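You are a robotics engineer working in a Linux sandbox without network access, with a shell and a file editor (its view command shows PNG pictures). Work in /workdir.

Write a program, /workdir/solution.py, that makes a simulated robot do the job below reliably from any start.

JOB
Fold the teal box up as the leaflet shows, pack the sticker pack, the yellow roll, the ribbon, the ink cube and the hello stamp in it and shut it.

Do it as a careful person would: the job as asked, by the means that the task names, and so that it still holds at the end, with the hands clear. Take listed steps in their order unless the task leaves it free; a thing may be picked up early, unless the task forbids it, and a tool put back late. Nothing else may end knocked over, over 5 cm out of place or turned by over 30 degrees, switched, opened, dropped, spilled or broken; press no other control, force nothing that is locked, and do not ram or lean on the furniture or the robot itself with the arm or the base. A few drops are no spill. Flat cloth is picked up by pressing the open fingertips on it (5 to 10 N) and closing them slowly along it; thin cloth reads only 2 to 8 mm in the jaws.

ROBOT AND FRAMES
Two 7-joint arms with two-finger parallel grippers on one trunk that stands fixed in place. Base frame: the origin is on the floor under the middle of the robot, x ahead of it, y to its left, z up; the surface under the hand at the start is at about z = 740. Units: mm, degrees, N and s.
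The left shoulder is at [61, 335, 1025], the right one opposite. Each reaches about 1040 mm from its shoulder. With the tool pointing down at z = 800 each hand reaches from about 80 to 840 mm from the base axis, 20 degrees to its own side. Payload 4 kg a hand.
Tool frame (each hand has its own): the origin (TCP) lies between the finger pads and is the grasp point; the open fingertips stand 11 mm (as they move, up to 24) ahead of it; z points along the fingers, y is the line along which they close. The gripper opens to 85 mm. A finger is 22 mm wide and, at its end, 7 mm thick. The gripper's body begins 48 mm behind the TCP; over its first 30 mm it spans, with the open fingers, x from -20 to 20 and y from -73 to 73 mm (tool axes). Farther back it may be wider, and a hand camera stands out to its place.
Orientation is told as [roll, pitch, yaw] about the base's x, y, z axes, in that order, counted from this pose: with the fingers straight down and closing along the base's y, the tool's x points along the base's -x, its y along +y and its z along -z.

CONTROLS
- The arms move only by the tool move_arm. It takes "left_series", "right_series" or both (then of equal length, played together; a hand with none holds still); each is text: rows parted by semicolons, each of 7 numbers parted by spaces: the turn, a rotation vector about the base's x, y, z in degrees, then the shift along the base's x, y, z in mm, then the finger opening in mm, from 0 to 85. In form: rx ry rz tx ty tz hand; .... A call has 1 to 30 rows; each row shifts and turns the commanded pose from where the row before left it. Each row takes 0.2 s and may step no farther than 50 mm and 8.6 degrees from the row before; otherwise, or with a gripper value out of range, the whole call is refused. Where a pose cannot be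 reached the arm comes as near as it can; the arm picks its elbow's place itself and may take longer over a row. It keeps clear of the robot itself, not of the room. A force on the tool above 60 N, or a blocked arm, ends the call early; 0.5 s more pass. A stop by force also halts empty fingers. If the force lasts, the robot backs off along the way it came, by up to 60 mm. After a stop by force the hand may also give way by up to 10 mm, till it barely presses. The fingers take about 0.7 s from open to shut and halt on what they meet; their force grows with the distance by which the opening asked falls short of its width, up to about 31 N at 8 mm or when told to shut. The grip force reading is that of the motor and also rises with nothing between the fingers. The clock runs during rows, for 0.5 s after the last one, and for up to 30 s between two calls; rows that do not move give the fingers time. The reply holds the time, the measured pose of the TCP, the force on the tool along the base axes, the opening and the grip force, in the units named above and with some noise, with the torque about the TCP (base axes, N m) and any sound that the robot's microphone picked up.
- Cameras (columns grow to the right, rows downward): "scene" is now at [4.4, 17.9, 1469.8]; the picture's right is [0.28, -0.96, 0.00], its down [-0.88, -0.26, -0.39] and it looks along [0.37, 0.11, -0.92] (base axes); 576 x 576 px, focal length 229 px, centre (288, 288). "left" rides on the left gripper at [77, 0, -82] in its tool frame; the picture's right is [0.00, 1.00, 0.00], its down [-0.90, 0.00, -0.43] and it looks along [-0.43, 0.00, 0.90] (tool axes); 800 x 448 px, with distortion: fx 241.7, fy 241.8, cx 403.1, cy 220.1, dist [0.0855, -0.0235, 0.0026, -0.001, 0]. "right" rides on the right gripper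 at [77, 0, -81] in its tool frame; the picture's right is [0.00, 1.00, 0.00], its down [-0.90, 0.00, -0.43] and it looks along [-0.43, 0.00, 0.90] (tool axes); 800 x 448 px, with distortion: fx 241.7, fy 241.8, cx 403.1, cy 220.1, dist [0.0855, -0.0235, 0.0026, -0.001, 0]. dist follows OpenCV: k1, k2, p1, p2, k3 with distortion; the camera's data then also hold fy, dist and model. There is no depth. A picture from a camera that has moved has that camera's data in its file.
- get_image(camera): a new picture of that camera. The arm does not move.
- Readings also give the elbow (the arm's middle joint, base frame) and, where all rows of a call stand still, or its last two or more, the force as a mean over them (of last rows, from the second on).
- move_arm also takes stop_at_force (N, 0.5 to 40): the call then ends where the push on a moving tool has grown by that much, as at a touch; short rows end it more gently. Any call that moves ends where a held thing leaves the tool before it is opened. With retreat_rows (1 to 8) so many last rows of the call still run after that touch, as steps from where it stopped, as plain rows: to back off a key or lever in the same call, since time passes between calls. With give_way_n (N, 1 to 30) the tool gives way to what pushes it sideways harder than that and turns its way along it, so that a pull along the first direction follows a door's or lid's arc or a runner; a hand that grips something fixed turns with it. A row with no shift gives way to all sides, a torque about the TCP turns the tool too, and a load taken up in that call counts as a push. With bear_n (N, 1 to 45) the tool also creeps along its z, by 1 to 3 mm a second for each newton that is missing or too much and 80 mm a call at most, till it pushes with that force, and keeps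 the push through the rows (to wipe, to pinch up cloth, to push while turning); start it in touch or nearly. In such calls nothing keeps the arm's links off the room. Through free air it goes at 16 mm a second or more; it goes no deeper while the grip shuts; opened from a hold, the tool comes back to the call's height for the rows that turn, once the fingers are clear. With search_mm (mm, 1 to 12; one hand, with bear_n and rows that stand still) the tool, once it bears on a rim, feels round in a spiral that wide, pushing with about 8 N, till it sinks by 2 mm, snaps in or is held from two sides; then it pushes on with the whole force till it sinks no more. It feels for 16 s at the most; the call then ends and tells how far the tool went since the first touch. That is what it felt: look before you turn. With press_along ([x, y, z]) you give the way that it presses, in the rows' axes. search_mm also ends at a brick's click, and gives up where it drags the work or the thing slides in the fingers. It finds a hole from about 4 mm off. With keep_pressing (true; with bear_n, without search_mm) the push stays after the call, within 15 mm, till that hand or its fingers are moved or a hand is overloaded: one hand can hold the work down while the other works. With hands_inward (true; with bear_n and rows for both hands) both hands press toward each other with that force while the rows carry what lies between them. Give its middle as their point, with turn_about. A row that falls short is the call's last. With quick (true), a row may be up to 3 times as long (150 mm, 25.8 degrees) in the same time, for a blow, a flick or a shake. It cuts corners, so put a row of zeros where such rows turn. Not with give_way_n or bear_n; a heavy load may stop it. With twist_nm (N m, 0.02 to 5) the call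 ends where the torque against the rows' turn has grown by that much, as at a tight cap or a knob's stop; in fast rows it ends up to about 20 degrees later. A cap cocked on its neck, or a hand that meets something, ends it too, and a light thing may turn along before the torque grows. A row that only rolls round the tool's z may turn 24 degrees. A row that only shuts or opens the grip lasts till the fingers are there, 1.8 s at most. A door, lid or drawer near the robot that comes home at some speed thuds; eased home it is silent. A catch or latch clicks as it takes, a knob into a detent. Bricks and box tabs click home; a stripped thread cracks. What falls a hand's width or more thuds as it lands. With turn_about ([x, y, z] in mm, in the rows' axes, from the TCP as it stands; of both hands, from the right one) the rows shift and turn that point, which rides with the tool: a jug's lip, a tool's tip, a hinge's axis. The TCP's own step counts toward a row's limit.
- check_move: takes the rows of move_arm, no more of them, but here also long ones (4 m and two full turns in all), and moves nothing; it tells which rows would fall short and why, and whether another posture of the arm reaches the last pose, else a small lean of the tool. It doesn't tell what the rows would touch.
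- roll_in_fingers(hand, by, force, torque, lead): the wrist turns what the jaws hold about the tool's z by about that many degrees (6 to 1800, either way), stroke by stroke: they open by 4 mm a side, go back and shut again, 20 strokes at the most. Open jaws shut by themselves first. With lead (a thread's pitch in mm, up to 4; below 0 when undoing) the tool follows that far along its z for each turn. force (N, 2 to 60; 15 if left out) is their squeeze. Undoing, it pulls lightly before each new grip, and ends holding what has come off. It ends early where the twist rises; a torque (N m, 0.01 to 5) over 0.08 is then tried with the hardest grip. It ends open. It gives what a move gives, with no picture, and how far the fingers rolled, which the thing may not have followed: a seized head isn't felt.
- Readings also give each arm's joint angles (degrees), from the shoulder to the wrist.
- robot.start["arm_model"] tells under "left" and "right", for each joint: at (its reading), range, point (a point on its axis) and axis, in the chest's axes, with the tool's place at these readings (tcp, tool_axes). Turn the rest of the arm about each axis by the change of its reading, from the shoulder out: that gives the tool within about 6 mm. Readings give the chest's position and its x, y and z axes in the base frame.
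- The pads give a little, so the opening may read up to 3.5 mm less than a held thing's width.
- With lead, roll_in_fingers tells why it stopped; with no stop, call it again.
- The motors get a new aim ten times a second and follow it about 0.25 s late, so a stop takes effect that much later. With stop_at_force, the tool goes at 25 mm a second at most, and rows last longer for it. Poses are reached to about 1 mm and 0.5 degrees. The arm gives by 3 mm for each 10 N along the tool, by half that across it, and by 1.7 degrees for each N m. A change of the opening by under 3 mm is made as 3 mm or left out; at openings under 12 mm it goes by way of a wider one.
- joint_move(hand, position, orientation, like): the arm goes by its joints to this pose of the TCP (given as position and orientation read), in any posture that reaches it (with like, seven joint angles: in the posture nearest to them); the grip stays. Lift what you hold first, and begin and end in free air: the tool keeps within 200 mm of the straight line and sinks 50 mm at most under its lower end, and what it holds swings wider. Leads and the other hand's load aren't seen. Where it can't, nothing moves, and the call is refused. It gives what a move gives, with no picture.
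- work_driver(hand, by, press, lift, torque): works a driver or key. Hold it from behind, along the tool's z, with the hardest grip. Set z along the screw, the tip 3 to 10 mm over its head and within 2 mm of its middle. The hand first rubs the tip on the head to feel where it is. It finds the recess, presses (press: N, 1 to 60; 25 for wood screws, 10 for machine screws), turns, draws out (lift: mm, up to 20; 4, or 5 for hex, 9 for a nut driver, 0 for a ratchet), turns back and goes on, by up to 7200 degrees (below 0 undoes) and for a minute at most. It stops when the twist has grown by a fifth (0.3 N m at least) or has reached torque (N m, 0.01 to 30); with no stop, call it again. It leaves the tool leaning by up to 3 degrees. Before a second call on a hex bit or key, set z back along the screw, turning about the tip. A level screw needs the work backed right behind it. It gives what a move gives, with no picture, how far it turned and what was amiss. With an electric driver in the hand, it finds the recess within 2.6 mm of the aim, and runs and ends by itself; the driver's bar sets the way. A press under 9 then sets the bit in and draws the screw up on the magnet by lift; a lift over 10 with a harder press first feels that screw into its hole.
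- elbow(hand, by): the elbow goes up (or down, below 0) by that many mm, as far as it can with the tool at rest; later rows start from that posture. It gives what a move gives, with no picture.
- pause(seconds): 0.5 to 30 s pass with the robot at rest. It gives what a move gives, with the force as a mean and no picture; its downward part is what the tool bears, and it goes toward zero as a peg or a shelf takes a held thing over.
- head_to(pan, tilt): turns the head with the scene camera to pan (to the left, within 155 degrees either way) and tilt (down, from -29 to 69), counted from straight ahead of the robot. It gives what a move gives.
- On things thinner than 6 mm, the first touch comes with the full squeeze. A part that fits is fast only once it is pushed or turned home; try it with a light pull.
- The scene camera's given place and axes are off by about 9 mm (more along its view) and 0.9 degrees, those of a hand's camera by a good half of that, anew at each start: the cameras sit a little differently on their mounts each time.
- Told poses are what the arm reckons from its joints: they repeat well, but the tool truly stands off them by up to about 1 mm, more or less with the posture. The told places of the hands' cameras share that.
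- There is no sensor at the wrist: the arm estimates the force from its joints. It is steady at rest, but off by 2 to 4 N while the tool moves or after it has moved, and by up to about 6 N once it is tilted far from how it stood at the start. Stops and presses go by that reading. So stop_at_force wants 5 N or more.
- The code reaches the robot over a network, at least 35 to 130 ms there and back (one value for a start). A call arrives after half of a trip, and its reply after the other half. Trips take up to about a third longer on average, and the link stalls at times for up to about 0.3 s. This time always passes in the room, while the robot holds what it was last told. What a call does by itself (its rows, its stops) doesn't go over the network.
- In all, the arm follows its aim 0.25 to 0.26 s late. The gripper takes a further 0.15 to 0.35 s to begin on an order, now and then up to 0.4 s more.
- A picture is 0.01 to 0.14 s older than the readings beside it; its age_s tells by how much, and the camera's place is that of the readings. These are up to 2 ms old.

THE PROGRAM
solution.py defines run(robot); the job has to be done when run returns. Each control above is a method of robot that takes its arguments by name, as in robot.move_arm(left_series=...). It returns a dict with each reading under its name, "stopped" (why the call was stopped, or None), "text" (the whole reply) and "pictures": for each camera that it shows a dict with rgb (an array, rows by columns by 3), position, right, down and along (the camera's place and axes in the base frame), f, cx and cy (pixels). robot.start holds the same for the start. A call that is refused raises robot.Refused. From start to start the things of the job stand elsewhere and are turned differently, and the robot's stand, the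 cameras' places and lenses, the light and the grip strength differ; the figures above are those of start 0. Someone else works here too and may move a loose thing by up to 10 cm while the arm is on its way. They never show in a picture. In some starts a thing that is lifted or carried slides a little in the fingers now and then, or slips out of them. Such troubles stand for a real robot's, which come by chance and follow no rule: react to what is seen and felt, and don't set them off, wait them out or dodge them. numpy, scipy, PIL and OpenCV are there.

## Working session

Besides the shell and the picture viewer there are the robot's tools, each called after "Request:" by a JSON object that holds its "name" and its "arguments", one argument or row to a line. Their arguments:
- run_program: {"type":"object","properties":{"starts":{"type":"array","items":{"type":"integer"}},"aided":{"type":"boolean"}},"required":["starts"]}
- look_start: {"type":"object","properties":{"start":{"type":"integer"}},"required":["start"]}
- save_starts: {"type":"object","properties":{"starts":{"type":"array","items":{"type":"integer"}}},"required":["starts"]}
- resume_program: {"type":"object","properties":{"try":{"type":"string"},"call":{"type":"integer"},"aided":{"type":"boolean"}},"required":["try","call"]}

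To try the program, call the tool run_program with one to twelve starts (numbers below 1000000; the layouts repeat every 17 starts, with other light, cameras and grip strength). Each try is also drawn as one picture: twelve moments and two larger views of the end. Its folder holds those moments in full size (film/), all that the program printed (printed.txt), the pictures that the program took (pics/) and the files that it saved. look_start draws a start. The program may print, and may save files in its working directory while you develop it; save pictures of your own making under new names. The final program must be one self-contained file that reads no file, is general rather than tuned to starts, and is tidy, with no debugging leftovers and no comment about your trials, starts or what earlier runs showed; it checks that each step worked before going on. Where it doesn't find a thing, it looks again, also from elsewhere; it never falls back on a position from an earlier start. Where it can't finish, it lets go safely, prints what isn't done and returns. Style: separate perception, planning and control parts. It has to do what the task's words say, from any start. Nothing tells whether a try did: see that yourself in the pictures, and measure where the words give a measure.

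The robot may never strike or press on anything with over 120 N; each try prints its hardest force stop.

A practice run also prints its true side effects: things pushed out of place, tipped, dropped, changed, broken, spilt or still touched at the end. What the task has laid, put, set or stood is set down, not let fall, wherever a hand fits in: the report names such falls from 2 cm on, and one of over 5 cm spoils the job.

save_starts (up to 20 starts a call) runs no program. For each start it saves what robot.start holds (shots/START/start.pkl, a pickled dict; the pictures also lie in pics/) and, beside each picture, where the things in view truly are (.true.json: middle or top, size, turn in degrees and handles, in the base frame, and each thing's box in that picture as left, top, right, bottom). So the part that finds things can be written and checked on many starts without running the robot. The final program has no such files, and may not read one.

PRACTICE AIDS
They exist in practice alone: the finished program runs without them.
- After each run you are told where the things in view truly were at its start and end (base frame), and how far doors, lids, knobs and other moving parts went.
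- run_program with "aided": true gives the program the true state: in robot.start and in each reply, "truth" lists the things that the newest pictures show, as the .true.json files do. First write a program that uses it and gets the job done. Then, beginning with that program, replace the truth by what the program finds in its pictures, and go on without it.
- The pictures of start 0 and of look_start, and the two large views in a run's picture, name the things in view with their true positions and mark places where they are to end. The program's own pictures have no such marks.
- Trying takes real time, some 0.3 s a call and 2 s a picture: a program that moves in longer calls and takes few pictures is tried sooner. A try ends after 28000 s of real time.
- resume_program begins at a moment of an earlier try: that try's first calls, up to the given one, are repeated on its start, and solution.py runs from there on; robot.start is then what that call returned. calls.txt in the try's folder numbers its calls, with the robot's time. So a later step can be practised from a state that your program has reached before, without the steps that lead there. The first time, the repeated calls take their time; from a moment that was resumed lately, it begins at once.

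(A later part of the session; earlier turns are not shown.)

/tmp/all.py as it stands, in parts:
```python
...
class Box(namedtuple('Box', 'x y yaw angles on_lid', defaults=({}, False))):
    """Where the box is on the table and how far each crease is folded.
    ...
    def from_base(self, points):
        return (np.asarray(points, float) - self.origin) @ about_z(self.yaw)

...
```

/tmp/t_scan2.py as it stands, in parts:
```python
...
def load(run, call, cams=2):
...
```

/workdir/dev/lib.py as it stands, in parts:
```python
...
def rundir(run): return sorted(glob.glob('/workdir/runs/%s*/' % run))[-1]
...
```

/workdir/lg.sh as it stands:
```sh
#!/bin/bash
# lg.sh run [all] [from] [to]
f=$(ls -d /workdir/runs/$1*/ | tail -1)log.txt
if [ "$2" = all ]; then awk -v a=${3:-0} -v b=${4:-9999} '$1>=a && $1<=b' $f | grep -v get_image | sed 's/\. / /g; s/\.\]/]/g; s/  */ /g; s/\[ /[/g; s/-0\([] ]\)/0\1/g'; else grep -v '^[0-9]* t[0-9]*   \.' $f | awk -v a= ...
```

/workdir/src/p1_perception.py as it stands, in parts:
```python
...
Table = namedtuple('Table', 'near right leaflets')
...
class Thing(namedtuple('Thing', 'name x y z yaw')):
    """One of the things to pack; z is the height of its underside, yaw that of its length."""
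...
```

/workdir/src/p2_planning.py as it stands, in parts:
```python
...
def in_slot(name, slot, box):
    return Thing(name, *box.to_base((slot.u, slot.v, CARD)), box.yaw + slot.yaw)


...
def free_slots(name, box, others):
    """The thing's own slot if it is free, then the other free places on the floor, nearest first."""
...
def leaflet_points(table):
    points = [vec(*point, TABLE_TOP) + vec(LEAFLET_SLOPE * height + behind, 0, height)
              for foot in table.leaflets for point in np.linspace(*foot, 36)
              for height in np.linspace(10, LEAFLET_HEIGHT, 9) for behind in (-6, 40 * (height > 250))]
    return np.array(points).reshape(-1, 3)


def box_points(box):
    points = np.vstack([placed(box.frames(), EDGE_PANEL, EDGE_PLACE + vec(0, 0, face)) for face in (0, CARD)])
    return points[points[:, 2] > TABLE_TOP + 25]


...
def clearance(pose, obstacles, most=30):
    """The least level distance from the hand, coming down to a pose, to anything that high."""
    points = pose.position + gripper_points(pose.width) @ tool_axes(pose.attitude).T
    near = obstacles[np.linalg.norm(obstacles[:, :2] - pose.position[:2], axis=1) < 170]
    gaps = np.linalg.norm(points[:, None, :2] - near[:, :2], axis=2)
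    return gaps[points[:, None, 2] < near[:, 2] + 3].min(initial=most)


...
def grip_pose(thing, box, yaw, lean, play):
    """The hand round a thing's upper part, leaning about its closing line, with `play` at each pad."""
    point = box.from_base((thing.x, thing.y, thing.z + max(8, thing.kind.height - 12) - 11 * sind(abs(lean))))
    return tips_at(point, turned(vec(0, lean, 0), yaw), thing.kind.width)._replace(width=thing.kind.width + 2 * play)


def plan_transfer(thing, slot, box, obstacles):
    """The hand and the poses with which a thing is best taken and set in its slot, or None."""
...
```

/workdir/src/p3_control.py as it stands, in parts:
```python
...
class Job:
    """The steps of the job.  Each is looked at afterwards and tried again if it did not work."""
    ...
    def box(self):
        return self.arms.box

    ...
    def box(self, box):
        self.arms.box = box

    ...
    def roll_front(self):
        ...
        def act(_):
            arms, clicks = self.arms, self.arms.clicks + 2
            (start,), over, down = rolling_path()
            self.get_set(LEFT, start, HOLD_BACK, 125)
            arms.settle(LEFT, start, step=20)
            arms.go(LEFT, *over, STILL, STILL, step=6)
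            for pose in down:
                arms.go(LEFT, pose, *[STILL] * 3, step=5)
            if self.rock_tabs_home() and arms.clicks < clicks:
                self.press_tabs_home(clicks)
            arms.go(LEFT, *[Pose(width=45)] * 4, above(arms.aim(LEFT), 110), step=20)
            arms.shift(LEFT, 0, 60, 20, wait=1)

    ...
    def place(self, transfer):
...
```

```bash
cd /workdir; python3 - <<'EOF'
import pickle, glob, numpy as np
np.set_printoptions(suppress=True, precision=0, linewidth=200)
for n in sorted(int(d.split('/')[-1]) for d in glob.glob('shots/*')):
    s = pickle.load(open('shots/%d/start.pkl' % n, 'rb'))
    print(n, *[np.array(s[k]) for k in ('left_position', 'left_orientation', 'left_joint angles', 'right_position', 'right_joint angles')])
print([ (j['range']) for j in s['arm_model']['left']['joints']] if 'joints' in s['arm_model']['left'] else s['arm_model']['left'])
EOF
cat dev/mock.py
```

```text
0 [478. 406. 995.] [0. 0. 0.] [   9.   19.   26.   94.   -9.   68. -161.] [ 528. -127. 1024.] [  3.  33. -37.  72.  20.  81. 142.]
1 [ 512.  183. 1026.] [-0. -0.  0.] [ -8.  30. -42.  79.  20.  79. 145.] [ 490. -236.  983.] [-20.  29. -49.  91.  23.  70. 147.]
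2 [518. 166. 994.] [ 0. -0.  0.] [ -8.  34. -47.  80.  25.  76. 140.] [ 494. -228. 1067.] [-24.  31. -64.  78.  28.  87. 142.]
3 [ 466.  280. 1040.] [ 0. -0. -0.] [-40.  32. -76.  89.  32.  83. 142.] [ 435. -147. 1076.] [ -3.  19. -40.  83.  12.  83. 142.]
4 [ 480.  254. 1036.] [0. 0. 0.] [-35.  43. -87.  86.  43.  90. 130.] [ 448. -105. 1034.] [ 11.  22. -28.  84.  11.  77. 140.]
5 [ 507.  196. 1037.] [ 0. -0.  0.] [-11.  29. -46.  79.  21.  80. 146.] [ 438. -138. 1045.] [ -0.  21. -38.  86.  13.  78. 141.]
6 [537.  79. 975.] [0. 0. 0.] [ 15.  37. -24.  71.  15.  75. 142.] [ 525. -294. 1009.] [-29.  34. -58.  83.  29.  79. 150.]
7 [ 479.  257. 1019.] [ 0. -0.  0.] [-24.  25. -49.  89.  19.  75. 152.] [ 513. -179.  988.] [ -9.  33. -46.  83.  24.  74. 141.]
8 [491. 233. 996.] [0. 0. 0.] [-23.  31. -56.  89.  27.  74. 143.] [ 505. -202.  987.] [-15.  33. -51.  86.  26.  74. 141.]
9 [485. 245. 991.] [0. 0. 0.] [-27.  32. -60.  91.  28.  74. 142.] [ 492. -233. 1071.] [-26.  31. -66.  79.  28.  88. 142.]
10 [508. 436. 988.] [-0. -0.  0.] [  27.   35.   68.   89.  -33.   78. -135.] [ 447. -107. 1061.] [ 12.  21. -26.  80.   9.  81. 142.]
11 [556. 521. 988.] [0. 0. 0.] [   2.   37.   43.   74.  -24.   79. -140.] [ 374.  -43. 1020.] [ 37.  18.  -7.  90.   2.  72. 135.]
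12 [494. 226. 997.] [0. 0. 0.] [-20.  30. -52.  88.  24.  74. 145.] [ 484. -250.  992.] [-24.  28. -52.  92.  23.  72. 148.]
13 [ 470.  272. 1056.] [ 0. -0. -0.] [-37.  32. -75.  86.  31.  86. 142.] [ 516. -170. 1019.] [ -6.  31. -44.  78.  21.  79. 143.]
14 [501. 211. 996.] [ 0. -0.  0.] [-14.  29. -45.  86.  21.  73. 146.] [ 509. -191. 1038.] [ -8.  28. -41.  78.  18.  80. 147.]
15 [ 490.  233. 1042.] [0. 0. 0.] [ -9.  22. -32.  84.  12.  78. 157.] [ 494. -226. 1041.] [-25.  33. -66.  82.  30.  84. 140.]
16 [ 520.  157. 1000.] [0. 0. 0.] [  3.  30. -28.  79.  14.  74. 148.] [ 480. -255. 1059.] [-33.  34. -75.  83.  32.  87. 139.]
27 [ 422.  342. 1076.] [ 0. -0.  0.] [118. -40.  76.  95.  39.  95. 138.] [ 446. -110. 1074.] [ 11.  21. -28.  78.  10.  83. 142.]
{'at': [118.44, -39.75, 75.71, 94.71, 38.57, 95.32, 137.49], 'range': [[-175.0, 175.0], [-126.0, 126.0], [-175.0, 175.0], [2.0, 145.0], [-175.0, 175.0], [-117.0, 117.0], [-175.0, 175.0]], 'point': [[60.0, 330.0, -128.4], [64.7, 327.4, 0.0], [134.4, 442.7, 161.7], [194.8, 557.6, 327.4], [344.2, 414.0, 351.0], [421.9, 342.6, 361.0], [422.0, 342.5, 193.5]], 'axis': [[0.0, 0.0, -1.0], [0.8793, -0.4763, 0.0], [0.3046, 0.5623, 0.7688], [0.5718, 0.5376, -0.6197], [0.7342, -0.6724, 0.0941], [0.6753, 0.7375, 0.0013], [0.0018, 0.0, -1.0]], 'slides': [False, False, False, False, False, False, False], 'tcp': [422.3, 342.5, 51.5], 'tool_axes': [[-1.0, -0.0006, -0.0018], [-0.0006, 1.0, 0.0], [0.0018, 0.0, -1.0]]}
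"""Runs the control code against a kinematic stand-in and reports reach and clearances."""
import sys; sys.path.insert(0,'/workdir/dev')
exec(open('/workdir/dev/lib.py').read())
import geo
from scipy.spatial import cKDTree
class Mock:
    class Refused(Exception): pass
    def __init__(s, n):
        s.start = pickle.load(open('/workdir/shots/%d/start.pkl' % n, 'rb')); s.log = []; s.t = 0; s.calls = 0
        s.P = {h: [vec(*s.start[h+'_position']), POINTING_DOWN.copy(), 85] for h in HANDS}
    def move_arm(s, left_series, right_series, **o):
        rows = {h: [list(map(float, r.split())) for r in x.split(';')] for h, x in ((LEFT, left_series), (RIGHT, right_series))}
        assert len(rows[LEFT]) == len(rows[RIGHT]) <= 30
        for k in range(len(rows[LEFT])):
            for h in HANDS:
                r = vec(*rows[h][k]); assert np.linalg.norm(r[:3]) <= 8.6 and np.linalg.norm(r[3:6]) <= 50, r
                s.P[h] = [s.P[h][0]+r[3:6], rotation(r[:3]) @ s.P[h][1], r[6]]
            s.log.append((s.step, sys._getframe(2).f_code.co_name+':%d' % sys._getframe(2).f_lineno if sys._getframe(2).f_code.co_name not in ('go',) else sys._getframe(3).f_code.co_name+':%d' % sys._getframe(3).f_lineno, s.job.box, dict(s.P), dict(s.job.things)))
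        s.t += 0.2*len(rows[LEFT])+0.6; s.calls += 1
        out = dict(s.start, stopped=None, text='')
        for h in HANDS:
            p, R, w = s.P[h]
            out[h+'_position'] = p; out[h+'_orientation'] = Rotation.from_matrix(R @ POINTING_DOWN).as_euler('xyz', degrees=True)
            out[h+'_width'] = w + (9 if s.grip else 0); out[h+'_ft_force'] = (0, 0, 0)
        return out
def simulate(n):
    m = Mock(n); m.grip = False; job = Job(m); m.job = job; m.step = ''
    v = view('/workdir/shots/%d/pics/000_scene.png' % n); b = true_box(n)
    def survey():
        job.box = b; job.table = find_table(v, b)
        for left_yaw, right_yaw, z in ((250, -90, 140), (180, -180, 100), (90, -265, 160)):
            job.arms.move({LEFT: [job.lookout(150, z, left_yaw), STILL], RIGHT: [job.lookout(-170, z, right_yaw), STILL]})
        job.notice(v); job.clutter = find_clutter(v, b, job.table, job.things.values()); job.notice = lambda view, around=None: list(SLOTS)
    job.survey = survey; job.view = lambda c: None
    def measure(cameras=HANDS, choices=()):
        m.pics = getattr(m, 'pics', 0)+len(cameras)
        if choices:
            names = list(choices[0])
            if names == ['back']: a = {'back': 40}
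            elif 'lid' in names: a = {}
            elif 'rim' in names: a = {'front': 36, 'rim': 41, 'inner': 14} if job.box.angle('front') < 5 else FRONT_LOCKED
            else: a = {names[0]: 100 if 'wing' in names[0] else 56 if names[0] == 'flap' else 86}
            job.box = job.box.folded(a)
        return [None]*len(cameras)
    job.measure = measure
    def press(hand, force): job.arms.shift(hand, 0, 0, -3, wait=6)
    job.arms.press = press
    def wrapgrip(f):
        def g(*a):
            m.grip = True; f(*a); m.grip = False
        return g
    job.slide_box = wrapgrip(job.slide_box); job.pick = wrapgrip(job.pick)
    place = job.place
    def place2(tr):
        place(tr); name = m.step[12:]; job.things[name] = in_slot(name, SLOTS[name], job.box)
    job.place = place2
    for name, step in job.steps():
        m.step = name; step()
    return m, job
NAMES = {'far side':'far','near side':'near','far front ear':'farF','far back ear':'farB','near front ear':'nearF','near back ear':'nearB','rim':'top','far wing':'farW','near wing':'nearW'}
_cl = {}
def cloud(P):
    w = round(P[2])
    if w not in _cl:
        G = geo.gripper(w); _cl[w] = G[np.unique(np.round(G/np.where(G[:, 2:] > -20, 3, 7)), axis=0, return_index=True)[1]]
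    return _cl[w] @ P[1].T+P[0]
def report(n, boxcheck=False):
    m, job = simulate(n); worst = {}
    leaf = cKDTree(np.array([vec(*p, TABLE_TOP)+vec(LEAFLET_SLOPE*h, 0, h) for f in job.table.leaflets for p in np.linspace(*f, 100) for h in np.linspace(0, 265, 60)]))
    cl = cKDTree(np.vstack([job.clutter, job.clutter-(0,0,30)]))
    def note(key, val, lim):
        if val < lim and val < worst.get(key, 1e9): worst[key] = val
    last = None
    for step, where, box, P, things in m.log:
        if last and all(np.allclose(P[h][0], last[h][0]) and np.allclose(P[h][1], last[h][1]) for h in HANDS): continue
        last = P
        C = {h: cloud(P[h]) for h in HANDS}
        if np.linalg.norm(P[LEFT][0]-P[RIGHT][0]) < 330: note((step, where, 'hands'), cKDTree(C[LEFT], balanced_tree=False, compact_nodes=False).query(C[RIGHT], distance_upper_bound=40)[0].min(), 20)
        for h in HANDS:
            note((step, where, h, 'leaflet'), leaf.query(C[h], distance_upper_bound=30)[0].min(), 12)
            note((step, where, h, 'clutter'), cl.query(C[h], distance_upper_bound=30)[0].min(), 12)
            pts = [np.zeros((1,3))]+[thing_points(t) for t in things.values() if t.name != step[12:]]
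            note((step, where, h, 'things'), cKDTree(np.vstack(pts)).query(C[h], distance_upper_bound=30)[0].min(), 3.5 if step[:4] == 'pack' else 10)
            d = np.linalg.norm(P[h][0]-310*P[h][1][:, 2]-SHOULDERS[h])
            note((step, where, h, 'far'), 734-d, 15); note((step, where, h, 'close'), d-245, 10)
            if boxcheck:
                G = C[h][C[h][:, 2] < TABLE_TOP+260]
                if len(G) and np.linalg.norm(P[h][0][:2]-box.origin[:2]) < 420:
                    for (name, panel), R, t in zip(PANELS.items(), *box.frames()):
                        q = (G-t) @ R; q = q[np.abs(q[:, 2]-1.5) < 10]
                        if not len(q) or 'tab' in name: continue
                        c = np.array(panel.outline, float); e = np.roll(c, -1, 0)-c; e /= np.linalg.norm(e, axis=1)[:, None]
                        o = q[:, None, :2]-c; out = np.maximum(0, (e[:, 1]*o[..., 0]-e[:, 0]*o[..., 1]).max(1))
                        if name not in ("base",) and where[:5] not in ("crack","shift") and not (name in ("lid","back") and step[:3]=="the"): note((step, where, h, name), np.hypot(out, q[:, 2]-1.5).min()-1.5, 6)
    print(n, 'time %.0f calls %d pics %d' % (m.t, m.calls, m.pics))
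    groups = {}
    for k, val in worst.items(): groups.setdefault(k[:2], []).append(' '.join(k[2:])+' %.0f' % val)
    for k, val in groups.items(): print('   ', *k, '|', ', '.join(val))
if __name__ == '__main__':
    for n in sys.argv[1:]: report(int(n.rstrip('b')), n[-1] == 'b')
```

Request:
{"name": "save_starts", "arguments": {
  "starts": [200,201,202,203,204,205,206,207,208,209,210,211,212,213,214,215,216,217,218,219]
}}

```text
shots/200: start.pkl, pics/000_scene.true.json, pics/000_right.true.json, pics/000_left.true.json
shots/201: start.pkl, pics/000_scene.true.json, pics/000_right.true.json, pics/000_left.true.json
shots/202: start.pkl, pics/000_scene.true.json, pics/000_right.true.json, pics/000_left.true.json
shots/203: start.pkl, pics/000_scene.true.json, pics/000_right.true.json, pics/000_left.true.json
shots/204: start.pkl, pics/000_scene.true.json, pics/000_right.true.json, pics/000_left.true.json
shots/205: start.pkl, pics/000_scene.true.json, pics/000_right.true.json, pics/000_left.true.json
shots/206: start.pkl, pics/000_scene.true.json, pics/000_right.true.json, pics/000_left.true.json
shots/207: start.pkl, pics/000_scene.true.json, pics/000_right.true.json, pics/000_left.true.json
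shots/208: start.pkl, pics/000_scene.true.json, pics/000_right.true.json, pics/000_left.true.json
shots/209: start.pkl, pics/000_scene.true.json, pics/000_right.true.json, pics/000_left.true.json
shots/210: start.pkl, pics/000_scene.true.json, pics/000_right.true.json, pics/000_left.true.json
shots/211: start.pkl, pics/000_scene.true.json, pics/000_right.true.json, pics/000_left.true.json
shots/212: start.pkl, pics/000_scene.true.json, pics/000_right.true.json, pics/000_left.true.json
shots/213: start.pkl, pics/000_scene.true.json, pics/000_right.true.json, pics/000_left.true.json
shots/214: start.pkl, pics/000_scene.true.json, pics/000_right.true.json, pics/000_left.true.json
shots/215: start.pkl, pics/000_scene.true.json, pics/000_right.true.json, pics/000_left.true.json
shots/216: start.pkl, pics/000_scene.true.json, pics/000_right.true.json, pics/000_left.true.json
shots/217: start.pkl, pics/000_scene.true.json, pics/000_right.true.json, pics/000_left.true.json
shots/218: start.pkl, pics/000_scene.true.json, pics/000_right.true.json, pics/000_left.true.json
shots/219: start.pkl, pics/000_scene.true.json, pics/000_right.true.json, pics/000_left.true.json
```

Request:
{"name": "save_starts", "arguments": {
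  "starts": [220,221,222,223,224,225,226,227,228,229,230,231,232,233,234,235,236,237,238,239]
}}

```text
shots/220: start.pkl, pics/000_scene.true.json, pics/000_right.true.json, pics/000_left.true.json
shots/221: start.pkl, pics/000_scene.true.json, pics/000_right.true.json, pics/000_left.true.json
shots/222: start.pkl, pics/000_scene.true.json, pics/000_right.true.json, pics/000_left.true.json
shots/223: start.pkl, pics/000_scene.true.json, pics/000_right.true.json, pics/000_left.true.json
shots/224: start.pkl, pics/000_scene.true.json, pics/000_right.true.json, pics/000_left.true.json
shots/225: start.pkl, pics/000_scene.true.json, pics/000_right.true.json, pics/000_left.true.json
shots/226: start.pkl, pics/000_scene.true.json, pics/000_right.true.json, pics/000_left.true.json
shots/227: start.pkl, pics/000_scene.true.json, pics/000_right.true.json, pics/000_left.true.json
shots/228: start.pkl, pics/000_scene.true.json, pics/000_right.true.json, pics/000_left.true.json
shots/229: start.pkl, pics/000_scene.true.json, pics/000_right.true.json, pics/000_left.true.json
shots/230: start.pkl, pics/000_scene.true.json, pics/000_right.true.json, pics/000_left.true.json
shots/231: start.pkl, pics/000_scene.true.json, pics/000_right.true.json, pics/000_left.true.json
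shots/232: start.pkl, pics/000_scene.true.json, pics/000_right.true.json, pics/000_left.true.json
shots/233: start.pkl, pics/000_scene.true.json, pics/000_right.true.json, pics/000_left.true.json
shots/234: start.pkl, pics/000_scene.true.json, pics/000_right.true.json, pics/000_left.true.json
shots/235: start.pkl, pics/000_scene.true.json, pics/000_right.true.json, pics/000_left.true.json
shots/236: start.pkl, pics/000_scene.true.json, pics/000_right.true.json, pics/000_left.true.json
shots/237: start.pkl, pics/000_scene.true.json, pics/000_right.true.json, pics/000_left.true.json
shots/238: start.pkl, pics/000_scene.true.json, pics/000_right.true.json, pics/000_left.true.json
shots/239: start.pkl, pics/000_scene.true.json, pics/000_right.true.json, pics/000_left.true.json
```

```bash
cd /workdir; python3 - <<'EOF'
import pickle, glob, numpy as np
np.set_printoptions(suppress=True, precision=0, linewidth=200)
for n in range(200, 240):
    s = pickle.load(open('shots/%d/start.pkl' % n, 'rb'))
    print(n, n % 17, *[' '.join('%d' % x for x in s[k])+' |' for k in ('left_position', 'left_joint angles', 'right_position', 'right_joint angles', 'head pan, tilt')])
EOF
```

```text
200 13 499 213 992 | -11 27 -40 87 18 71 148 | 495 -223 1001 | -25 36 -66 87 33 78 136 | -7 61 |
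201 14 501 210 1013 | -11 27 -41 84 18 75 148 | 525 -138 1018 | 0 33 -39 73 20 80 141 | -11 68 |
202 15 428 168 1057 | -1 15 -33 88 8 78 147 | 504 -201 990 | -14 31 -49 85 24 73 142 | -8 63 |
203 16 523 145 1017 | -2 33 -42 74 21 80 140 | 502 -208 1049 | -15 28 -50 78 21 82 146 | -3 55 |
204 0 481 401 1006 | 18 20 39 93 -13 71 -156 | 448 -99 1043 | 8 23 -32 81 12 78 138 | 11 53 |
205 1 493 227 1049 | -17 25 -47 81 18 81 149 | 513 -178 977 | -9 33 -46 84 25 72 140 | 2 62 |
206 2 503 201 971 | -14 32 -48 87 25 71 141 | 496 -220 1034 | -17 27 -49 82 21 79 147 | -16 68 |
207 3 496 222 1023 | -15 26 -45 84 19 76 148 | 501 -209 1035 | -20 32 -60 81 28 82 140 | -13 61 |
208 4 563 343 994 | 26 33 48 79 -25 78 -157 | 507 -195 1052 | -15 31 -56 76 26 85 141 | 0 60 |
209 5 506 196 986 | -10 30 -42 85 21 72 144 | 525 -137 1009 | 1 33 -37 75 19 78 142 | -5 58 |
210 6 521 151 1032 | 0 31 -37 73 18 81 144 | 486 -390 1073 | 31 22 59 83 -19 85 -152 | -21 60 |
211 7 494 228 1026 | -25 33 -65 84 30 81 139 | 502 -205 1044 | -16 30 -53 79 24 82 143 | -1 57 |
212 8 439 135 1049 | 0 20 -39 85 13 78 140 | 508 -191 1048 | -15 32 -56 76 26 84 140 | -14 60 |
213 9 504 201 1020 | -12 28 -45 82 20 77 146 | 517 -167 1044 | -4 30 -41 74 19 82 144 | -7 65 |
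214 10 456 295 1063 | -41 26 -71 87 25 83 149 | 537 -79 990 | 12 36 -28 69 17 78 140 | 3 56 |
215 11 459 426 1070 | 8 14 29 86 -7 80 -158 | 375 -12 1060 | 44 19 -1 80 0 80 134 | 17 65 |
216 12 417 191 1068 | -2 12 -30 90 6 79 152 | 419 -188 1082 | -14 15 -47 87 11 82 147 | -6 59 |
217 13 472 268 1011 | -17 20 -36 92 12 71 159 | 515 -171 983 | -8 34 -46 82 25 74 139 | -3 67 |
218 14 464 283 1015 | -39 33 -75 92 32 79 140 | 504 -201 1006 | -12 29 -45 83 21 75 145 | -3 68 |
219 15 503 204 980 | -11 30 -43 87 21 70 145 | 488 -237 1049 | -27 31 -65 82 28 84 142 | -5 63 |
220 16 528 127 1012 | 3 33 -36 73 19 79 141 | 541 -314 974 | -32 40 -61 83 35 77 149 | -20 67 |
221 0 533 323 990 | -36 41 -68 83 38 81 146 | 520 -157 999 | 0 31 -35 79 18 75 144 | 18 52 |
222 1 503 205 1043 | -11 27 -43 79 18 80 148 | 506 -194 1053 | -12 29 -48 76 21 83 145 | 1 55 |
223 2 477 259 1019 | -16 21 -36 90 12 73 158 | 487 -241 1029 | -20 25 -48 86 19 77 150 | 5 55 |
224 3 466 278 1016 | -38 33 -74 92 32 79 140 | 494 -224 1037 | -23 31 -61 82 27 82 142 | -1 49 |
225 4 496 221 1057 | -13 24 -42 79 16 82 151 | 518 -163 998 | -3 31 -39 79 20 75 143 | -1 51 |
226 5 481 249 1056 | -6 18 -24 83 7 79 161 | 438 -139 1051 | -1 20 -39 85 13 78 140 | -12 59 |
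227 6 523 145 982 | 0 33 -36 79 19 73 142 | 462 -354 1052 | 48 25 77 91 -25 83 -148 | -18 56 |
228 7 487 239 999 | -20 27 -49 89 21 72 148 | 487 -240 995 | -29 37 -71 90 35 78 135 | 3 63 |
229 8 441 129 1047 | 0 22 -40 84 14 78 138 | 431 -160 1056 | -4 17 -39 87 11 78 144 | -19 62 |
230 9 506 276 972 | -16 27 -34 90 16 67 158 | 510 -185 1043 | -11 30 -49 76 23 83 142 | 0 64 |
231 10 527 474 1048 | 17 33 63 75 -29 88 -137 | 528 -128 982 | 3 34 -34 77 19 74 141 | 4 57 |
232 11 542 459 1007 | 14 33 52 78 -26 80 -142 | 376 -23 1000 | 42 20 -2 90 0 69 135 | 15 60 |
233 12 514 175 980 | 0 29 -28 83 14 70 149 | 491 -232 1013 | -24 31 -60 86 27 77 142 | 7 65 |
234 13 487 239 1030 | -19 25 -48 85 19 77 149 | 491 -232 979 | -19 29 -48 91 23 69 146 | -7 60 |
235 14 471 270 1046 | -29 23 -55 87 19 79 152 | 443 -120 1071 | 6 20 -32 80 11 82 141 | -9 59 |
236 15 522 148 977 | 0 33 -35 80 19 72 142 | 577 -335 974 | 28 38 53 78 -30 78 -154 | -1 54 |
237 16 505 199 1048 | -5 25 -33 78 13 80 151 | 422 -183 1067 | -14 16 -47 89 12 79 145 | -19 63 |
238 0 505 371 1062 | 36 28 68 81 -26 86 -149 | 450 -92 1045 | 15 22 -24 80 9 79 140 | 11 62 |
239 1 487 240 1071 | -20 24 -50 79 19 84 150 | 495 -224 1054 | -22 30 -60 79 26 84 143 | 2 58 |
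```

```bash
cd /workdir; cat > dev/t3.py <<'EOF'
exec(open('/workdir/dev/lib.py').read())
def state(run, call):
    s = pickle.load(open(rundir(run)+'states.pkl', 'rb'))[call][2]
    class R: start = pickle.load(open('/workdir/shots/0/start.pkl', 'rb'))
    job = Job(R); job.box = Box(*s['box']); job.table = Table(*s['table']); job.clutter = s['clutter']; job.mounts = s['mounts']
    job.things = {n: Thing(*t) for n, t in s['things'].items()}
    return job
if __name__ == '__main__':
    job = state(sys.argv[1], int(sys.argv[2])); name = sys.argv[3]
    others = [t for t in job.things.values() if t.name != name]
    print({t.name: job.box.from_base(t[1:4]) for t in job.things.values()}, job.box)
    obstacles = np.vstack([leaflet_points(job.table), box_points(job.box), job.clutter, *map(thing_points, others)])
    for slot in itertools.islice(free_slots(name, job.box, others), 8):
        target = in_slot(name, slot, job.box)
        t = time.time(); tr = plan_transfer(job.things[name], slot, job.box, obstacles)
        print(slot, ['%.1f' % clearance(grip_pose(target, job.box, end, lean, 3.5), job.box.from_base(obstacles)) for end in (slot.yaw, slot.yaw+180) for lean in (0, 10, -10)], tr and (tr.hand, tr.place.position, tr.place.attitude), '%.2f' % (time.time()-t))
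EOF
python3 dev/t3.py 057_start17 311 "ink cube"; python3 dev/t3.py 057_start17 296 "ribbon"; python3 dev/t3.py 057_start17 336 "hello stamp"; for r in 055_start110 055_start54 055_start73 057_start21 057_start23 057_start26 057_start28; do ./lg.sh $r | grep " T left" | tail -1 | sed 's/ e\[[^]]*\]//g'; done
```

```text
{'ink cube': array([-27.32, 407.53,   0.  ]), 'hello stamp': array([-70.62, 572.35,   0.  ]), 'sticker pack': array([-32.62,  24.32,   3.  ]), 'yellow roll': array([43.2 , 31.51,  3.  ]), 'ribbon': array([ 46.36, -32.98,   3.  ])} Box(x=np.float64(410.2095222445924), y=np.float64(-236.42217976113082), yaw=np.float64(2.1088373147891986), angles={'far side': np.float64(81.41835864434191), 'far front ear': np.float64(88.32346010812556), 'far back ear': np.float64(87.07190326443207), 'near side': np.float64(87.86646425121143), 'near front ear': np.float64(81.50534202888932), 'near back ear': np.float64(102.3210468847007), 'front': np.float64(91.51179490566223), 'rim': np.float64(80.67159614513197), 'inner': np.float64(97.2864140980975), 'back': np.float64(39.9636872921647), 'near wing': np.float64(93.79366159340519), 'far wing': np.float64(91.4072682884945), 'flap': np.float64(49.79008746159534)}, on_lid=False)
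Slot(u=-51, v=-38.5, yaw=0) ['0.9', '1.0', '0.5', '0.9', '0.5', '1.0'] None 0.66
Slot(u=-54, v=-36, yaw=0) ['1.2', '0.1', '0.7', '1.2', '0.7', '0.1'] None 0.70
Slot(u=-54, v=-36, yaw=90) ['1.3', '1.4', '1.0', '1.3', '1.3', '1.4'] None 0.63
Slot(u=-48, v=-36, yaw=0) ['0.7', '0.4', '0.4', '0.7', '0.4', '0.4'] None 0.60
Slot(u=-48, v=-36, yaw=90) ['4.7', '4.7', '4.7', '4.7', '4.7', '4.7'] ('left', array([-48.  , -36.  ,  34.44]), array([90.,  0.,  0.])) 0.77
Slot(u=-54, v=-42, yaw=0) ['0.6', '0.8', '0.4', '0.6', '0.4', '0.8'] None 0.70
Slot(u=-54, v=-42, yaw=90) ['1.4', '1.3', '1.0', '1.4', '1.3', '1.3'] None 0.75
Slot(u=-48, v=-42, yaw=0) ['0.4', '0.3', '0.5', '0.4', '0.5', '0.3'] None 0.66
{'ribbon': array([-83.25, 346.24,   0.  ]), 'ink cube': array([-27.25, 408.61,   0.  ]), 'hello stamp': array([-69.49, 573.53,   0.  ]), 'sticker pack': array([-31.99,  25.91,   3.  ]), 'yellow roll': array([43.76, 32.65,  3.  ])} Box(x=np.float64(409.4807468397349), y=np.float64(-237.58195817938824), yaw=np.float64(2.144993679758814), angles={'far side': np.float64(82.96918113321439), 'far front ear': np.float64(88.59406460966748), 'far back ear': np.float64(88.17641294501131), 'near side': np.float64(88.60738867506846), 'near front ear': np.float64(81.5705971307179), 'near back ear': np.float64(102.36935032118868), 'front': np.float64(90.23588665223097), 'rim': np.float64(80.68632346145122), 'inner': np.float64(97.2864140980975), 'back': np.float64(39.88871561860262), 'near wing': np.float64(93.66429186333305), 'far wing': np.float64(90.28326260472264), 'flap': np.float64(49.79008746159534)}, on_lid=False)
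Slot(u=47, v=-33.5, yaw=0) ['4.7', '4.7', '4.9', '4.7', '4.9', '4.7'] ('left', array([ 43.12, -33.5 ,  33.03]), array([180., -10.,   0.])) 0.92
Slot(u=48, v=-36, yaw=0) ['4.7', '4.6', '4.9', '4.7', '4.9', '4.6'] ('left', array([ 44.12, -36.  ,  33.03]), array([180., -10.,   0.])) 0.92
Slot(u=48, v=-36, yaw=90) ['4.0', '4.0', '4.0', '4.0', '4.0', '4.0'] ('left', array([ 48.  , -32.12,  33.03]), array([90.,  0., 10.])) 0.98
Slot(u=48, v=-30, yaw=0) ['1.2', '1.5', '1.3', '1.2', '1.3', '1.5'] None 0.61
Slot(u=48, v=-30, yaw=90) ['4.0', '4.0', '4.0', '4.0', '4.0', '4.0'] ('left', array([ 48.  , -26.12,  33.03]), array([90.,  0., 10.])) 0.98
Slot(u=42, v=-36, yaw=0) ['4.9', '5.0', '4.9', '4.9', '4.9', '5.0'] ('left', array([ 38.12, -36.  ,  33.03]), array([180., -10.,   0.])) 0.88
Slot(u=42, v=-36, yaw=90) ['10.0', '10.0', '10.0', '10.0', '10.0', '10.0'] ('left', array([ 42.  , -32.12,  33.03]), array([90.,  0., 10.])) 1.26
Slot(u=42, v=-30, yaw=0) ['1.4', '1.4', '1.3', '1.4', '1.3', '1.4'] None 0.61
{'sticker pack': array([-31.  ,  26.15,   3.  ]), 'yellow roll': array([49.04, 31.43,  3.  ]), 'ribbon': array([ 51.36, -33.27,   3.  ]), 'ink cube': array([-48.1 , -33.89,   3.  ]), 'hello stamp': array([-69.73, 574.99,   0.  ])} Box(x=np.float64(409.6609536791067), y=np.float64(-237.3129089741241), yaw=np.float64(2.142240388353421), angles={'far side': np.float64(91.1774225568204), 'far front ear': np.float64(88.15600718637623), 'far back ear': np.float64(85.53750809531937), 'near side': np.float64(88.54676444049147), 'near front ear': np.float64(82.63157744894008), 'near back ear': np.float64(101.91225967853947), 'front': np.float64(90.48745023292976), 'rim': np.float64(80.55489114107732), 'inner': np.float64(97.2864140980975), 'back': np.float64(39.88481907399472), 'near wing':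 np.float64(93.600548550615), 'far wing': np.float64(92.15600004208356), 'flap': np.float64(50.461632807441404)}, on_lid=False)
Slot(u=-4, v=-40, yaw=0) ['7.9', '7.9', '7.9', '7.9', '7.9', '7.9'] ('left', array([ -8.12, -40.  ,  34.35]), array([  0., -10.,   0.])) 0.79
Slot(u=-6, v=-42, yaw=90) ['0.1', '0.0', '0.2', '0.1', '0.2', '0.0'] None 0.74
Slot(u=-6, v=-36, yaw=90) ['0.4', '0.4', '0.2', '0.4', '0.2', '0.4'] None 0.85
Slot(u=0, v=-42, yaw=0) ['10.0', '9.9', '9.9', '10.0', '9.9', '9.9'] ('left', array([ -4.12, -42.  ,  34.35]), array([  0., -10.,   0.])) 0.74
Slot(u=0, v=-42, yaw=90) ['0.4', '0.5', '0.6', '0.4', '0.6', '0.5'] None 0.84
Slot(u=0, v=-36, yaw=0) ['4.1', '3.9', '3.9', '4.1', '3.9', '3.9'] ('left', array([ -0.  , -36.  ,  34.71]), array([180.,   0.,   0.])) 0.93
Slot(u=0, v=-36, yaw=90) ['0.3', '0.4', '0.5', '0.3', '0.5', '0.4'] None 0.98
Slot(u=0, v=-48, yaw=0) ['15.9', '15.9', '15.9', '15.9', '15.9', '15.9'] ('left', array([ -4.12, -48.  ,  34.35]), array([  0., -10.,   0.])) 0.73
306 t683 T left ribbon [46.6 -33.9 -1.8] cube [-53.1 -40.4 -3.3] roll [40.8 34.9 -1.8] pack [-33.4 23.7 -0.3] stamp [-4.8 -40.1 -1.8]
346 t738 T left ribbon [45. -33.7 -2.5] roll [43.5 33.5 -2.5] pack [-27.8 22.9 0.5] stamp [-2.3 -41.7 0.5]
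302 t666 T left ribbon [44.9 -36. -1.6] cube [-51.9 -38.7 -4.6] roll [42.2 32.2 -1.6] pack [-31.6 25.6 -0.1] stamp [-5.1 -38.7 -0.1]
318 t677 T left ribbon [46.7 -33.7 -1.5] cube [-48.4 -36.7 -91.5] roll [42.9 33.2 -1.5] pack [-31.1 25. 0. ] stamp [-2.9 -40. -1.5]
378 t845 T left ribbon [44.3 -34. -3.9] cube [-50.7 -37.7 -90.9] roll [43.1 34.4 -3.9] pack [-32.3 24.5 -0.9] stamp [-3.4 -42.3 -0.9]
306 t664 T left ribbon [47.8 -34.2 0.1] cube [-50.2 -39. -1.4] roll [43.9 33.4 0.1] pack [-28.3 22.6 0.1] stamp [-1.7 -41.4 -1.4]
321 t722 T left ribbon [46.7 -33.7 -5.2] cube [-51. -39.2 -90.7] roll [41.9 33.8 -5.2] pack [-32.9 24.7 -0.7] stamp [-3.9 -41.4 -0.7]
```

```bash
cd /workdir; for r in 057_start17 057_start21 057_start23 057_start26 057_start28 055_start54; do echo $r; ./lg.sh $r | grep -o "^[0-9]* .*fbe [0-9/-]* nfe [0-9/-]* nbe [0-9/-]*" | awk '{for(i=1;i<=NF;i++){if($i=="fbe")a=$(i+1); if($i=="nbe")b=$(i+1)}; if ($1>70 && (n++%2==0)) printf "%s:%s,%s ", $1, a, b} END{print ""}'; done; ./lg.sh 057_start17 "" 108 176 | cut -c1-200;  ./lg.sh 057_start23 "" 117 192 | cut -c1-200
```

```text
057_start17
74:-12/-13,-24/-23 86:88/87,104/87 96:88/87,104/87 108:87/87,104/87 149:87/86,104/87 181:85/86,104/87 194:87/86,103/86 207:88/86,103/86 231:90/86,103/86 251:86/86,103/86 262:86/86,103/86 278:88/86,103/86 293:88/86,102/86 308:87/86,102/86 323:88/86,102/86 329:86/86,102/86 345:87/86,102/86 350:86/86,101/86 365:86/86,101/86 371:87/86,101/86 385:87/86,101/86 391:87/86,100/86 396:86/86,100/86 411:86/86,100/86 417:87/86,99/86 
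057_start21
75:-31/-31,-32/-29 87:93/90,116/90 97:90/90,116/90 109:91/90,116/90 151:92/90,116/90 159:92/90,115/90 172:92/89,115/89 191:90/89,115/89 211:89/89,115/89 231:90/89,115/89 242:91/89,115/89 258:89/89,115/88 273:89/89,115/88 288:90/89,115/88 303:90/89,115/88 318:90/89,115/88 339:90/90,115/90 
057_start23
76:-29/-28,-25/-23 88:91/90,90/88 98:89/90,89/88 110:90/90,89/88 130:90/90,88/88 192:91/90,89/88 206:90/90,89/88 219:93/89,87/87 232:90/89,88/87 256:89/89,89/87 275:89/89,88/87 292:91/89,90/87 308:90/89,88/87 323:88/89,87/87 338:89/89,87/87 354:89/89,88/87 363:89/89,88/87 378:89/89,88/87 399:88/89,88/89 
057_start26
76:91/89,90/88 86:90/88,90/88 98:90/88,90/88 140:90/88,89/88 148:89/88,88/88 161:89/88,87/87 179:88/88,88/87 199:88/88,87/87 218:90/88,87/87 229:93/88,91/87 246:87/88,88/87 261:87/88,87/87 276:87/88,87/87 291:87/88,87/87 306:87/88,88/87 327:88/90,88/90 
057_start28
75:91/90,88/90 85:91/90,90/90 97:90/90,90/90 140:91/90,91/90 149:92/90,92/90 162:91/89,90/89 181:89/89,90/89 201:88/88,89/89 227:89/88,88/89 239:89/88,88/89 255:88/88,89/89 270:88/88,89/89 285:88/88,89/89 300:88/88,90/89 315:89/88,88/89 324:88/88,90/89 
055_start54
75:-13/-14,-31/-28 87:86/86,92/90 98:88/86,91/90 110:88/86,91/90 141:86/86,93/90 152:87/86,91/90 165:86/86,87/90 184:84/86,90/89 204:85/86,89/89 224:86/85,89/89 235:89/85,92/89 252:85/85,89/89 265:85/85,89/89 282:85/85,89/89 297:85/85,89/89 312:85/85,89/89 327:86/85,89/89 340:85/85,89/89 349:85/85,89/89 
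108 t224 M 0.69 0.66 all 0.70 [414.9 -243. -0.1] err [-0.1 0. 0.9] fs 75/77 ns 80/80 ffe 85/85 fbe 87/87 nfe 83/85 nbe 104/87
108 t224 ===== 3 the front wall
121 t259 M 0.48 0.36 all 0.46 [417.5 -242. -0.4] err [1.5 1. 0.6] fs 72/66 ns 82/67 ffe 88/153 fbe 88/87 nfe 83/88 nbe 104/87 front 58/55 rim 41/13 inner 9/8
149 t366 M 0.42 0.37 all 0.42 [417.9 -242.9 -0.4] err [1.9 0.1 -0.4] fs 73/83 ns 86/84 ffe 88/98 fbe 87/86 nfe 83/88 nbe 104/87 front 56/57 rim 54/51 inner 8/10
176 t431 M 0.47 0.32 all 0.43 [417.9 -242. -0.4] err [1.9 -0. 0.6] fs 73/89 ns 87/89 ffe 88/90 fbe 84/86 nfe 83/90 nbe 104/87 front 87/90 rim 80/80 inner 97/99
176 t431 ===== 4 the back wall
117 t250 M 0.62 0.73 all 0.69 [450.6 -292.7 -0.3] err [-0.4 2.3 -0.3] fs 79/79 ns 79/77 ffe 87/86 fbe 90/90 nfe 92/88 nbe 88/88
117 t250 ===== 3 the front wall
130 t282 M 0.41 0.22 all 0.36 [450.9 -294.4 -0.3] err [-1.1 0.6 -0.3] fs 79/67 ns 76/67 ffe 87/151 fbe 90/90 nfe 93/89 nbe 88/88 front 57/54 rim 55/13 inner 50/10
157 t374 M 0.43 0.65 all 0.52 [452.4 -293.1 -0.6] err [-0.6 1.9 -0.6] fs 81/81 ns 81/81 ffe 87/92 fbe 90/90 nfe 92/89 nbe 89/88 front 58/56 rim 26/14 inner 32/45
192 t444 M 0.15 0.55 all 0.41 [453.8 -290.9 0. ] err [-0.2 1.1 0. ] fs 79/89 ns 83/89 ffe 86/90 fbe 91/90 nfe 92/90 nbe 89/88 front 91/89 rim 82/82 inner 98/97
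192 t444 ===== 4 the back wall
```

```bash
cd /workdir; ./lg.sh 057_start17 all 111 176 | sed 's/ r \[[^]]*\] F\[[^]]*\] w0.0//; s/front=//; s/rim=//; s/inner=//; s/_tabs_home//' | cut -c1-130
```

```text
111 t235 crack 1494 l [-2 154 50] F[1 0 2] w60.5 0.0 -0.0 -0.0 
112 t236 crack 1495 l [-2 154 34] F[1 0 1] w60.5 0.0 -0.0 -0.0 
113 t238 crack 1497 l [0 147 22] F[1 6 8] w62.0 -0.0 -0.0 -0.0 
114 t240 crack 1498 l [0 144 21] F[-4 18 9] w65.1 -0.0 -0.0 -0.0 
115 t243 crack 1504 l [0 136 46] F[-2 19 8] w65.1 -0.1 14.3 20.5 
116 t246 crack 1505 l [-2 149 36] F[1 1 0] w60.5 0.9 1.2 6.3 
117 t251 act 1577 l [1 112 75] F[0 4 2] w61.1 20.3 31.7 21.3 
118 t255 act 1578 l [1 34 74] F[-2 6 13] w62.0 108.3 27.1 8.5 
119 t259 act 1579 l [0 121 125] F[0 1 -1] w60.5 55.3 13.3 8.3 
121 t259 M 0.48 0.36 all 0.46 [417.5 -242 -0.4] err [1.5 1 0.6] fs 72/66 ns 82/67 ffe 88/153 fbe 88/87 nfe 83/88 nbe 104/87 front 
122 t269 fly 1276 l [-42 169 125] F[1 0 1] w40.3 55.3 13.3 8.3 
123 t271 act 1589 l [-42 169 64] F[1 1 1] w40.0 55.3 13.3 8.3 
124 t277 act 1590 l [-40 63 61] F[0 0 6] w41.2 102.7 31.7 17.9 
125 t279 act 1592 l [-41 63 59] F[0 -2 12] w38.4 98.3 37.5 20.3 
126 t280 act 1592 l [-41 67 53] F[1 -1 12] w41.2 90.4 51.4 21.7 
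127 t282 act 1592 l [-41 69 47] F[2 -3 10] w43.7 87.5 59.6 22.3 
128 t284 act 1592 l [-41 70 41] F[2 -3 9] w45.9 84.7 68.5 22.5 
129 t285 act 1592 l [-41 75 39] F[1 -3 9] w45.9 78.8 75.1 22.5 
130 t287 rock 1607 l [-41 77 41] F[0 0 6] w45.3 75.8 77.5 21.3 
131 t289 rock 1609 l [-41 76 43] F[1 -2 8] w41.2 78.9 79.0 18.8 
132 t296 rock 1614 l [-41 76 48] F[-1 2 3] w54.9 91.2 66.0 12.7 
133 t303 rock 1607 l [-41 74 50] F[0 0 6] w34.4 85.7 70.9 15.8 
134 t306 rock 1609 l [-41 75 45] F[-1 -1 4] w34.4 85.4 79.9 16.4 stopped in row 9 (left hand): the held thing left the tool; the c
135 t306 rock 1609 l [-41 76 42] F[0 -1 10] w34.7 84.4 85.0 16.3 
136 t310 rock 1614 l [-41 75 46] F[0 2 4] w48.4 90.8 70.9 12.6 
137 t316 rock 1607 l [-41 73 48] F[-1 0 7] w36.0 85.4 76.5 13.9 
138 t318 rock 1609 l [-42 77 41] F[-1 -1 9] w37.5 80.5 87.8 16.7 
139 t326 rock 1614 l [-42 77 45] F[1 0 5] w51.5 90.8 72.1 11.5 
140 t332 rock 1607 l [-42 76 47] F[0 0 6] w36.0 82.8 79.6 14.6 
141 t335 rock 1609 l [-42 78 41] F[-1 0 9] w36.3 81.7 88.3 16.2 
142 t342 rock 1614 l [-42 77 45] F[2 1 4] w49.9 90.8 73.3 11.4 
143 t348 rock 1607 l [-42 76 47] F[-2 1 8] w33.5 85.0 79.7 13.8 
144 t351 rock 1609 l [-42 78 41] F[-1 -1 7] w35.3 82.8 88.3 16.1 
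145 t358 rock 1614 l [-43 78 44] F[0 2 5] w49.6 90.8 75.5 11.7 
146 t365 act 1595 l [-42 80 108] F[0 0 0] w45.9 56.8 50.8 10.2 
147 t366 act 1596 l [-42 140 128] F[0 0 1] w45.6 56.7 50.8 10.2 
149 t366 M 0.42 0.37 all 0.42 [417.9 -242.9 -0.4] err [1.9 0.1 -0.4] fs 73/83 ns 86/84 ffe 88/98 fbe 87/86 nfe 83/88 nbe 104/87 fr
150 t375 fly 1276 l [-43 171 124] F[0 2 0] w40.3 56.7 50.8 10.2 
151 t377 act 1589 l [-43 170 62] F[0 1 0] w40.3 56.7 50.8 10.2 
152 t383 act 1590 l [-41 65 60] F[-1 2 6] w36.0 90.7 89.7 21.5 
153 t384 act 1592 l [-41 68 55] F[0 1 8] w30.1 90.7 98.2 25.6 
154 t387 act 1592 l [-42 73 46] F[-1 2 4] w20.1 90.4 97.4 58.1 
155 t389 act 1592 l [-42 72 42] F[-2 1 6] w21.7 90.2 97.6 58.1 
156 t390 act 1592 l [-42 72 41] F[-1 0 14] w21.7 89.7 97.3 59.2 
157 t392 act 1592 l [-42 74 42] F[0 -5 12] w20.5 88.6 96.5 62.0 
158 t393 rock 1607 l [-42 74 42] F[1 -7 3] w20.5 88.6 96.0 62.7 
159 t396 rock 1609 l [-42 75 46] F[-2 -4 10] w18.3 88.6 93.3 66.5 
160 t398 rock 1614 l [-42 74 46] F[0 -3 2] w26.0 88.2 93.2 56.5 
161 t400 rock 1607 l [-42 75 46] F[-2 1 3] w18.0 88.6 92.2 68.0 
162 t403 rock 1609 l [-42 76 46] F[-2 -1 13] w16.4 88.5 82.9 82.3 
163 t405 rock 1614 l [-42 75 46] F[2 -2 2] w24.5 88.0 83.2 71.2 
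164 t407 rock 1607 l [-43 76 46] F[-2 1 1] w15.5 88.5 81.3 84.7 
165 t410 rock 1609 l [-43 77 45] F[-4 -1 11] w14.9 88.9 77.1 91.2 
166 t412 rock 1614 l [-42 75 46] F[-1 -4 1] w22.9 87.7 71.3 84.5 
167 t414 rock 1607 l [-43 78 46] F[0 1 2] w12.7 89.2 72.1 100.5 
168 t417 rock 1609 l [-43 77 45] F[-2 2 12] w14.3 89.4 74.5 95.3 
169 t420 rock 1614 l [-43 77 44] F[0 0 0] w21.1 89.5 76.8 102.0 
170 t422 rock 1607 l [-42 79 45] F[0 2 1] w9.6 89.6 78.8 101.6 
171 t425 rock 1611 l [-42 78 42] F[-3 1 6] w9.6 90.0 80.0 100.5 heard: click, click 
172 t427 rock 1612 l [-42 78 42] F[-1 0 -1] w16.4 89.5 80.1 98.9 
173 t430 act 1595 l [-41 80 110] F[0 0 0] w45.6 89.5 80.1 98.9 
174 t431 act 1596 l [-41 140 130] F[0 -1 0] w45.6 89.5 80.1 98.9 
176 t431 M 0.47 0.32 all 0.43 [417.9 -242 -0.4] err [1.9 0 0.6] fs 73/89 ns 87/89 ffe 88/90 fbe 84/86 nfe 83/90 nbe 104/87 front 8
176 t431 ===== 4 the back wall
```

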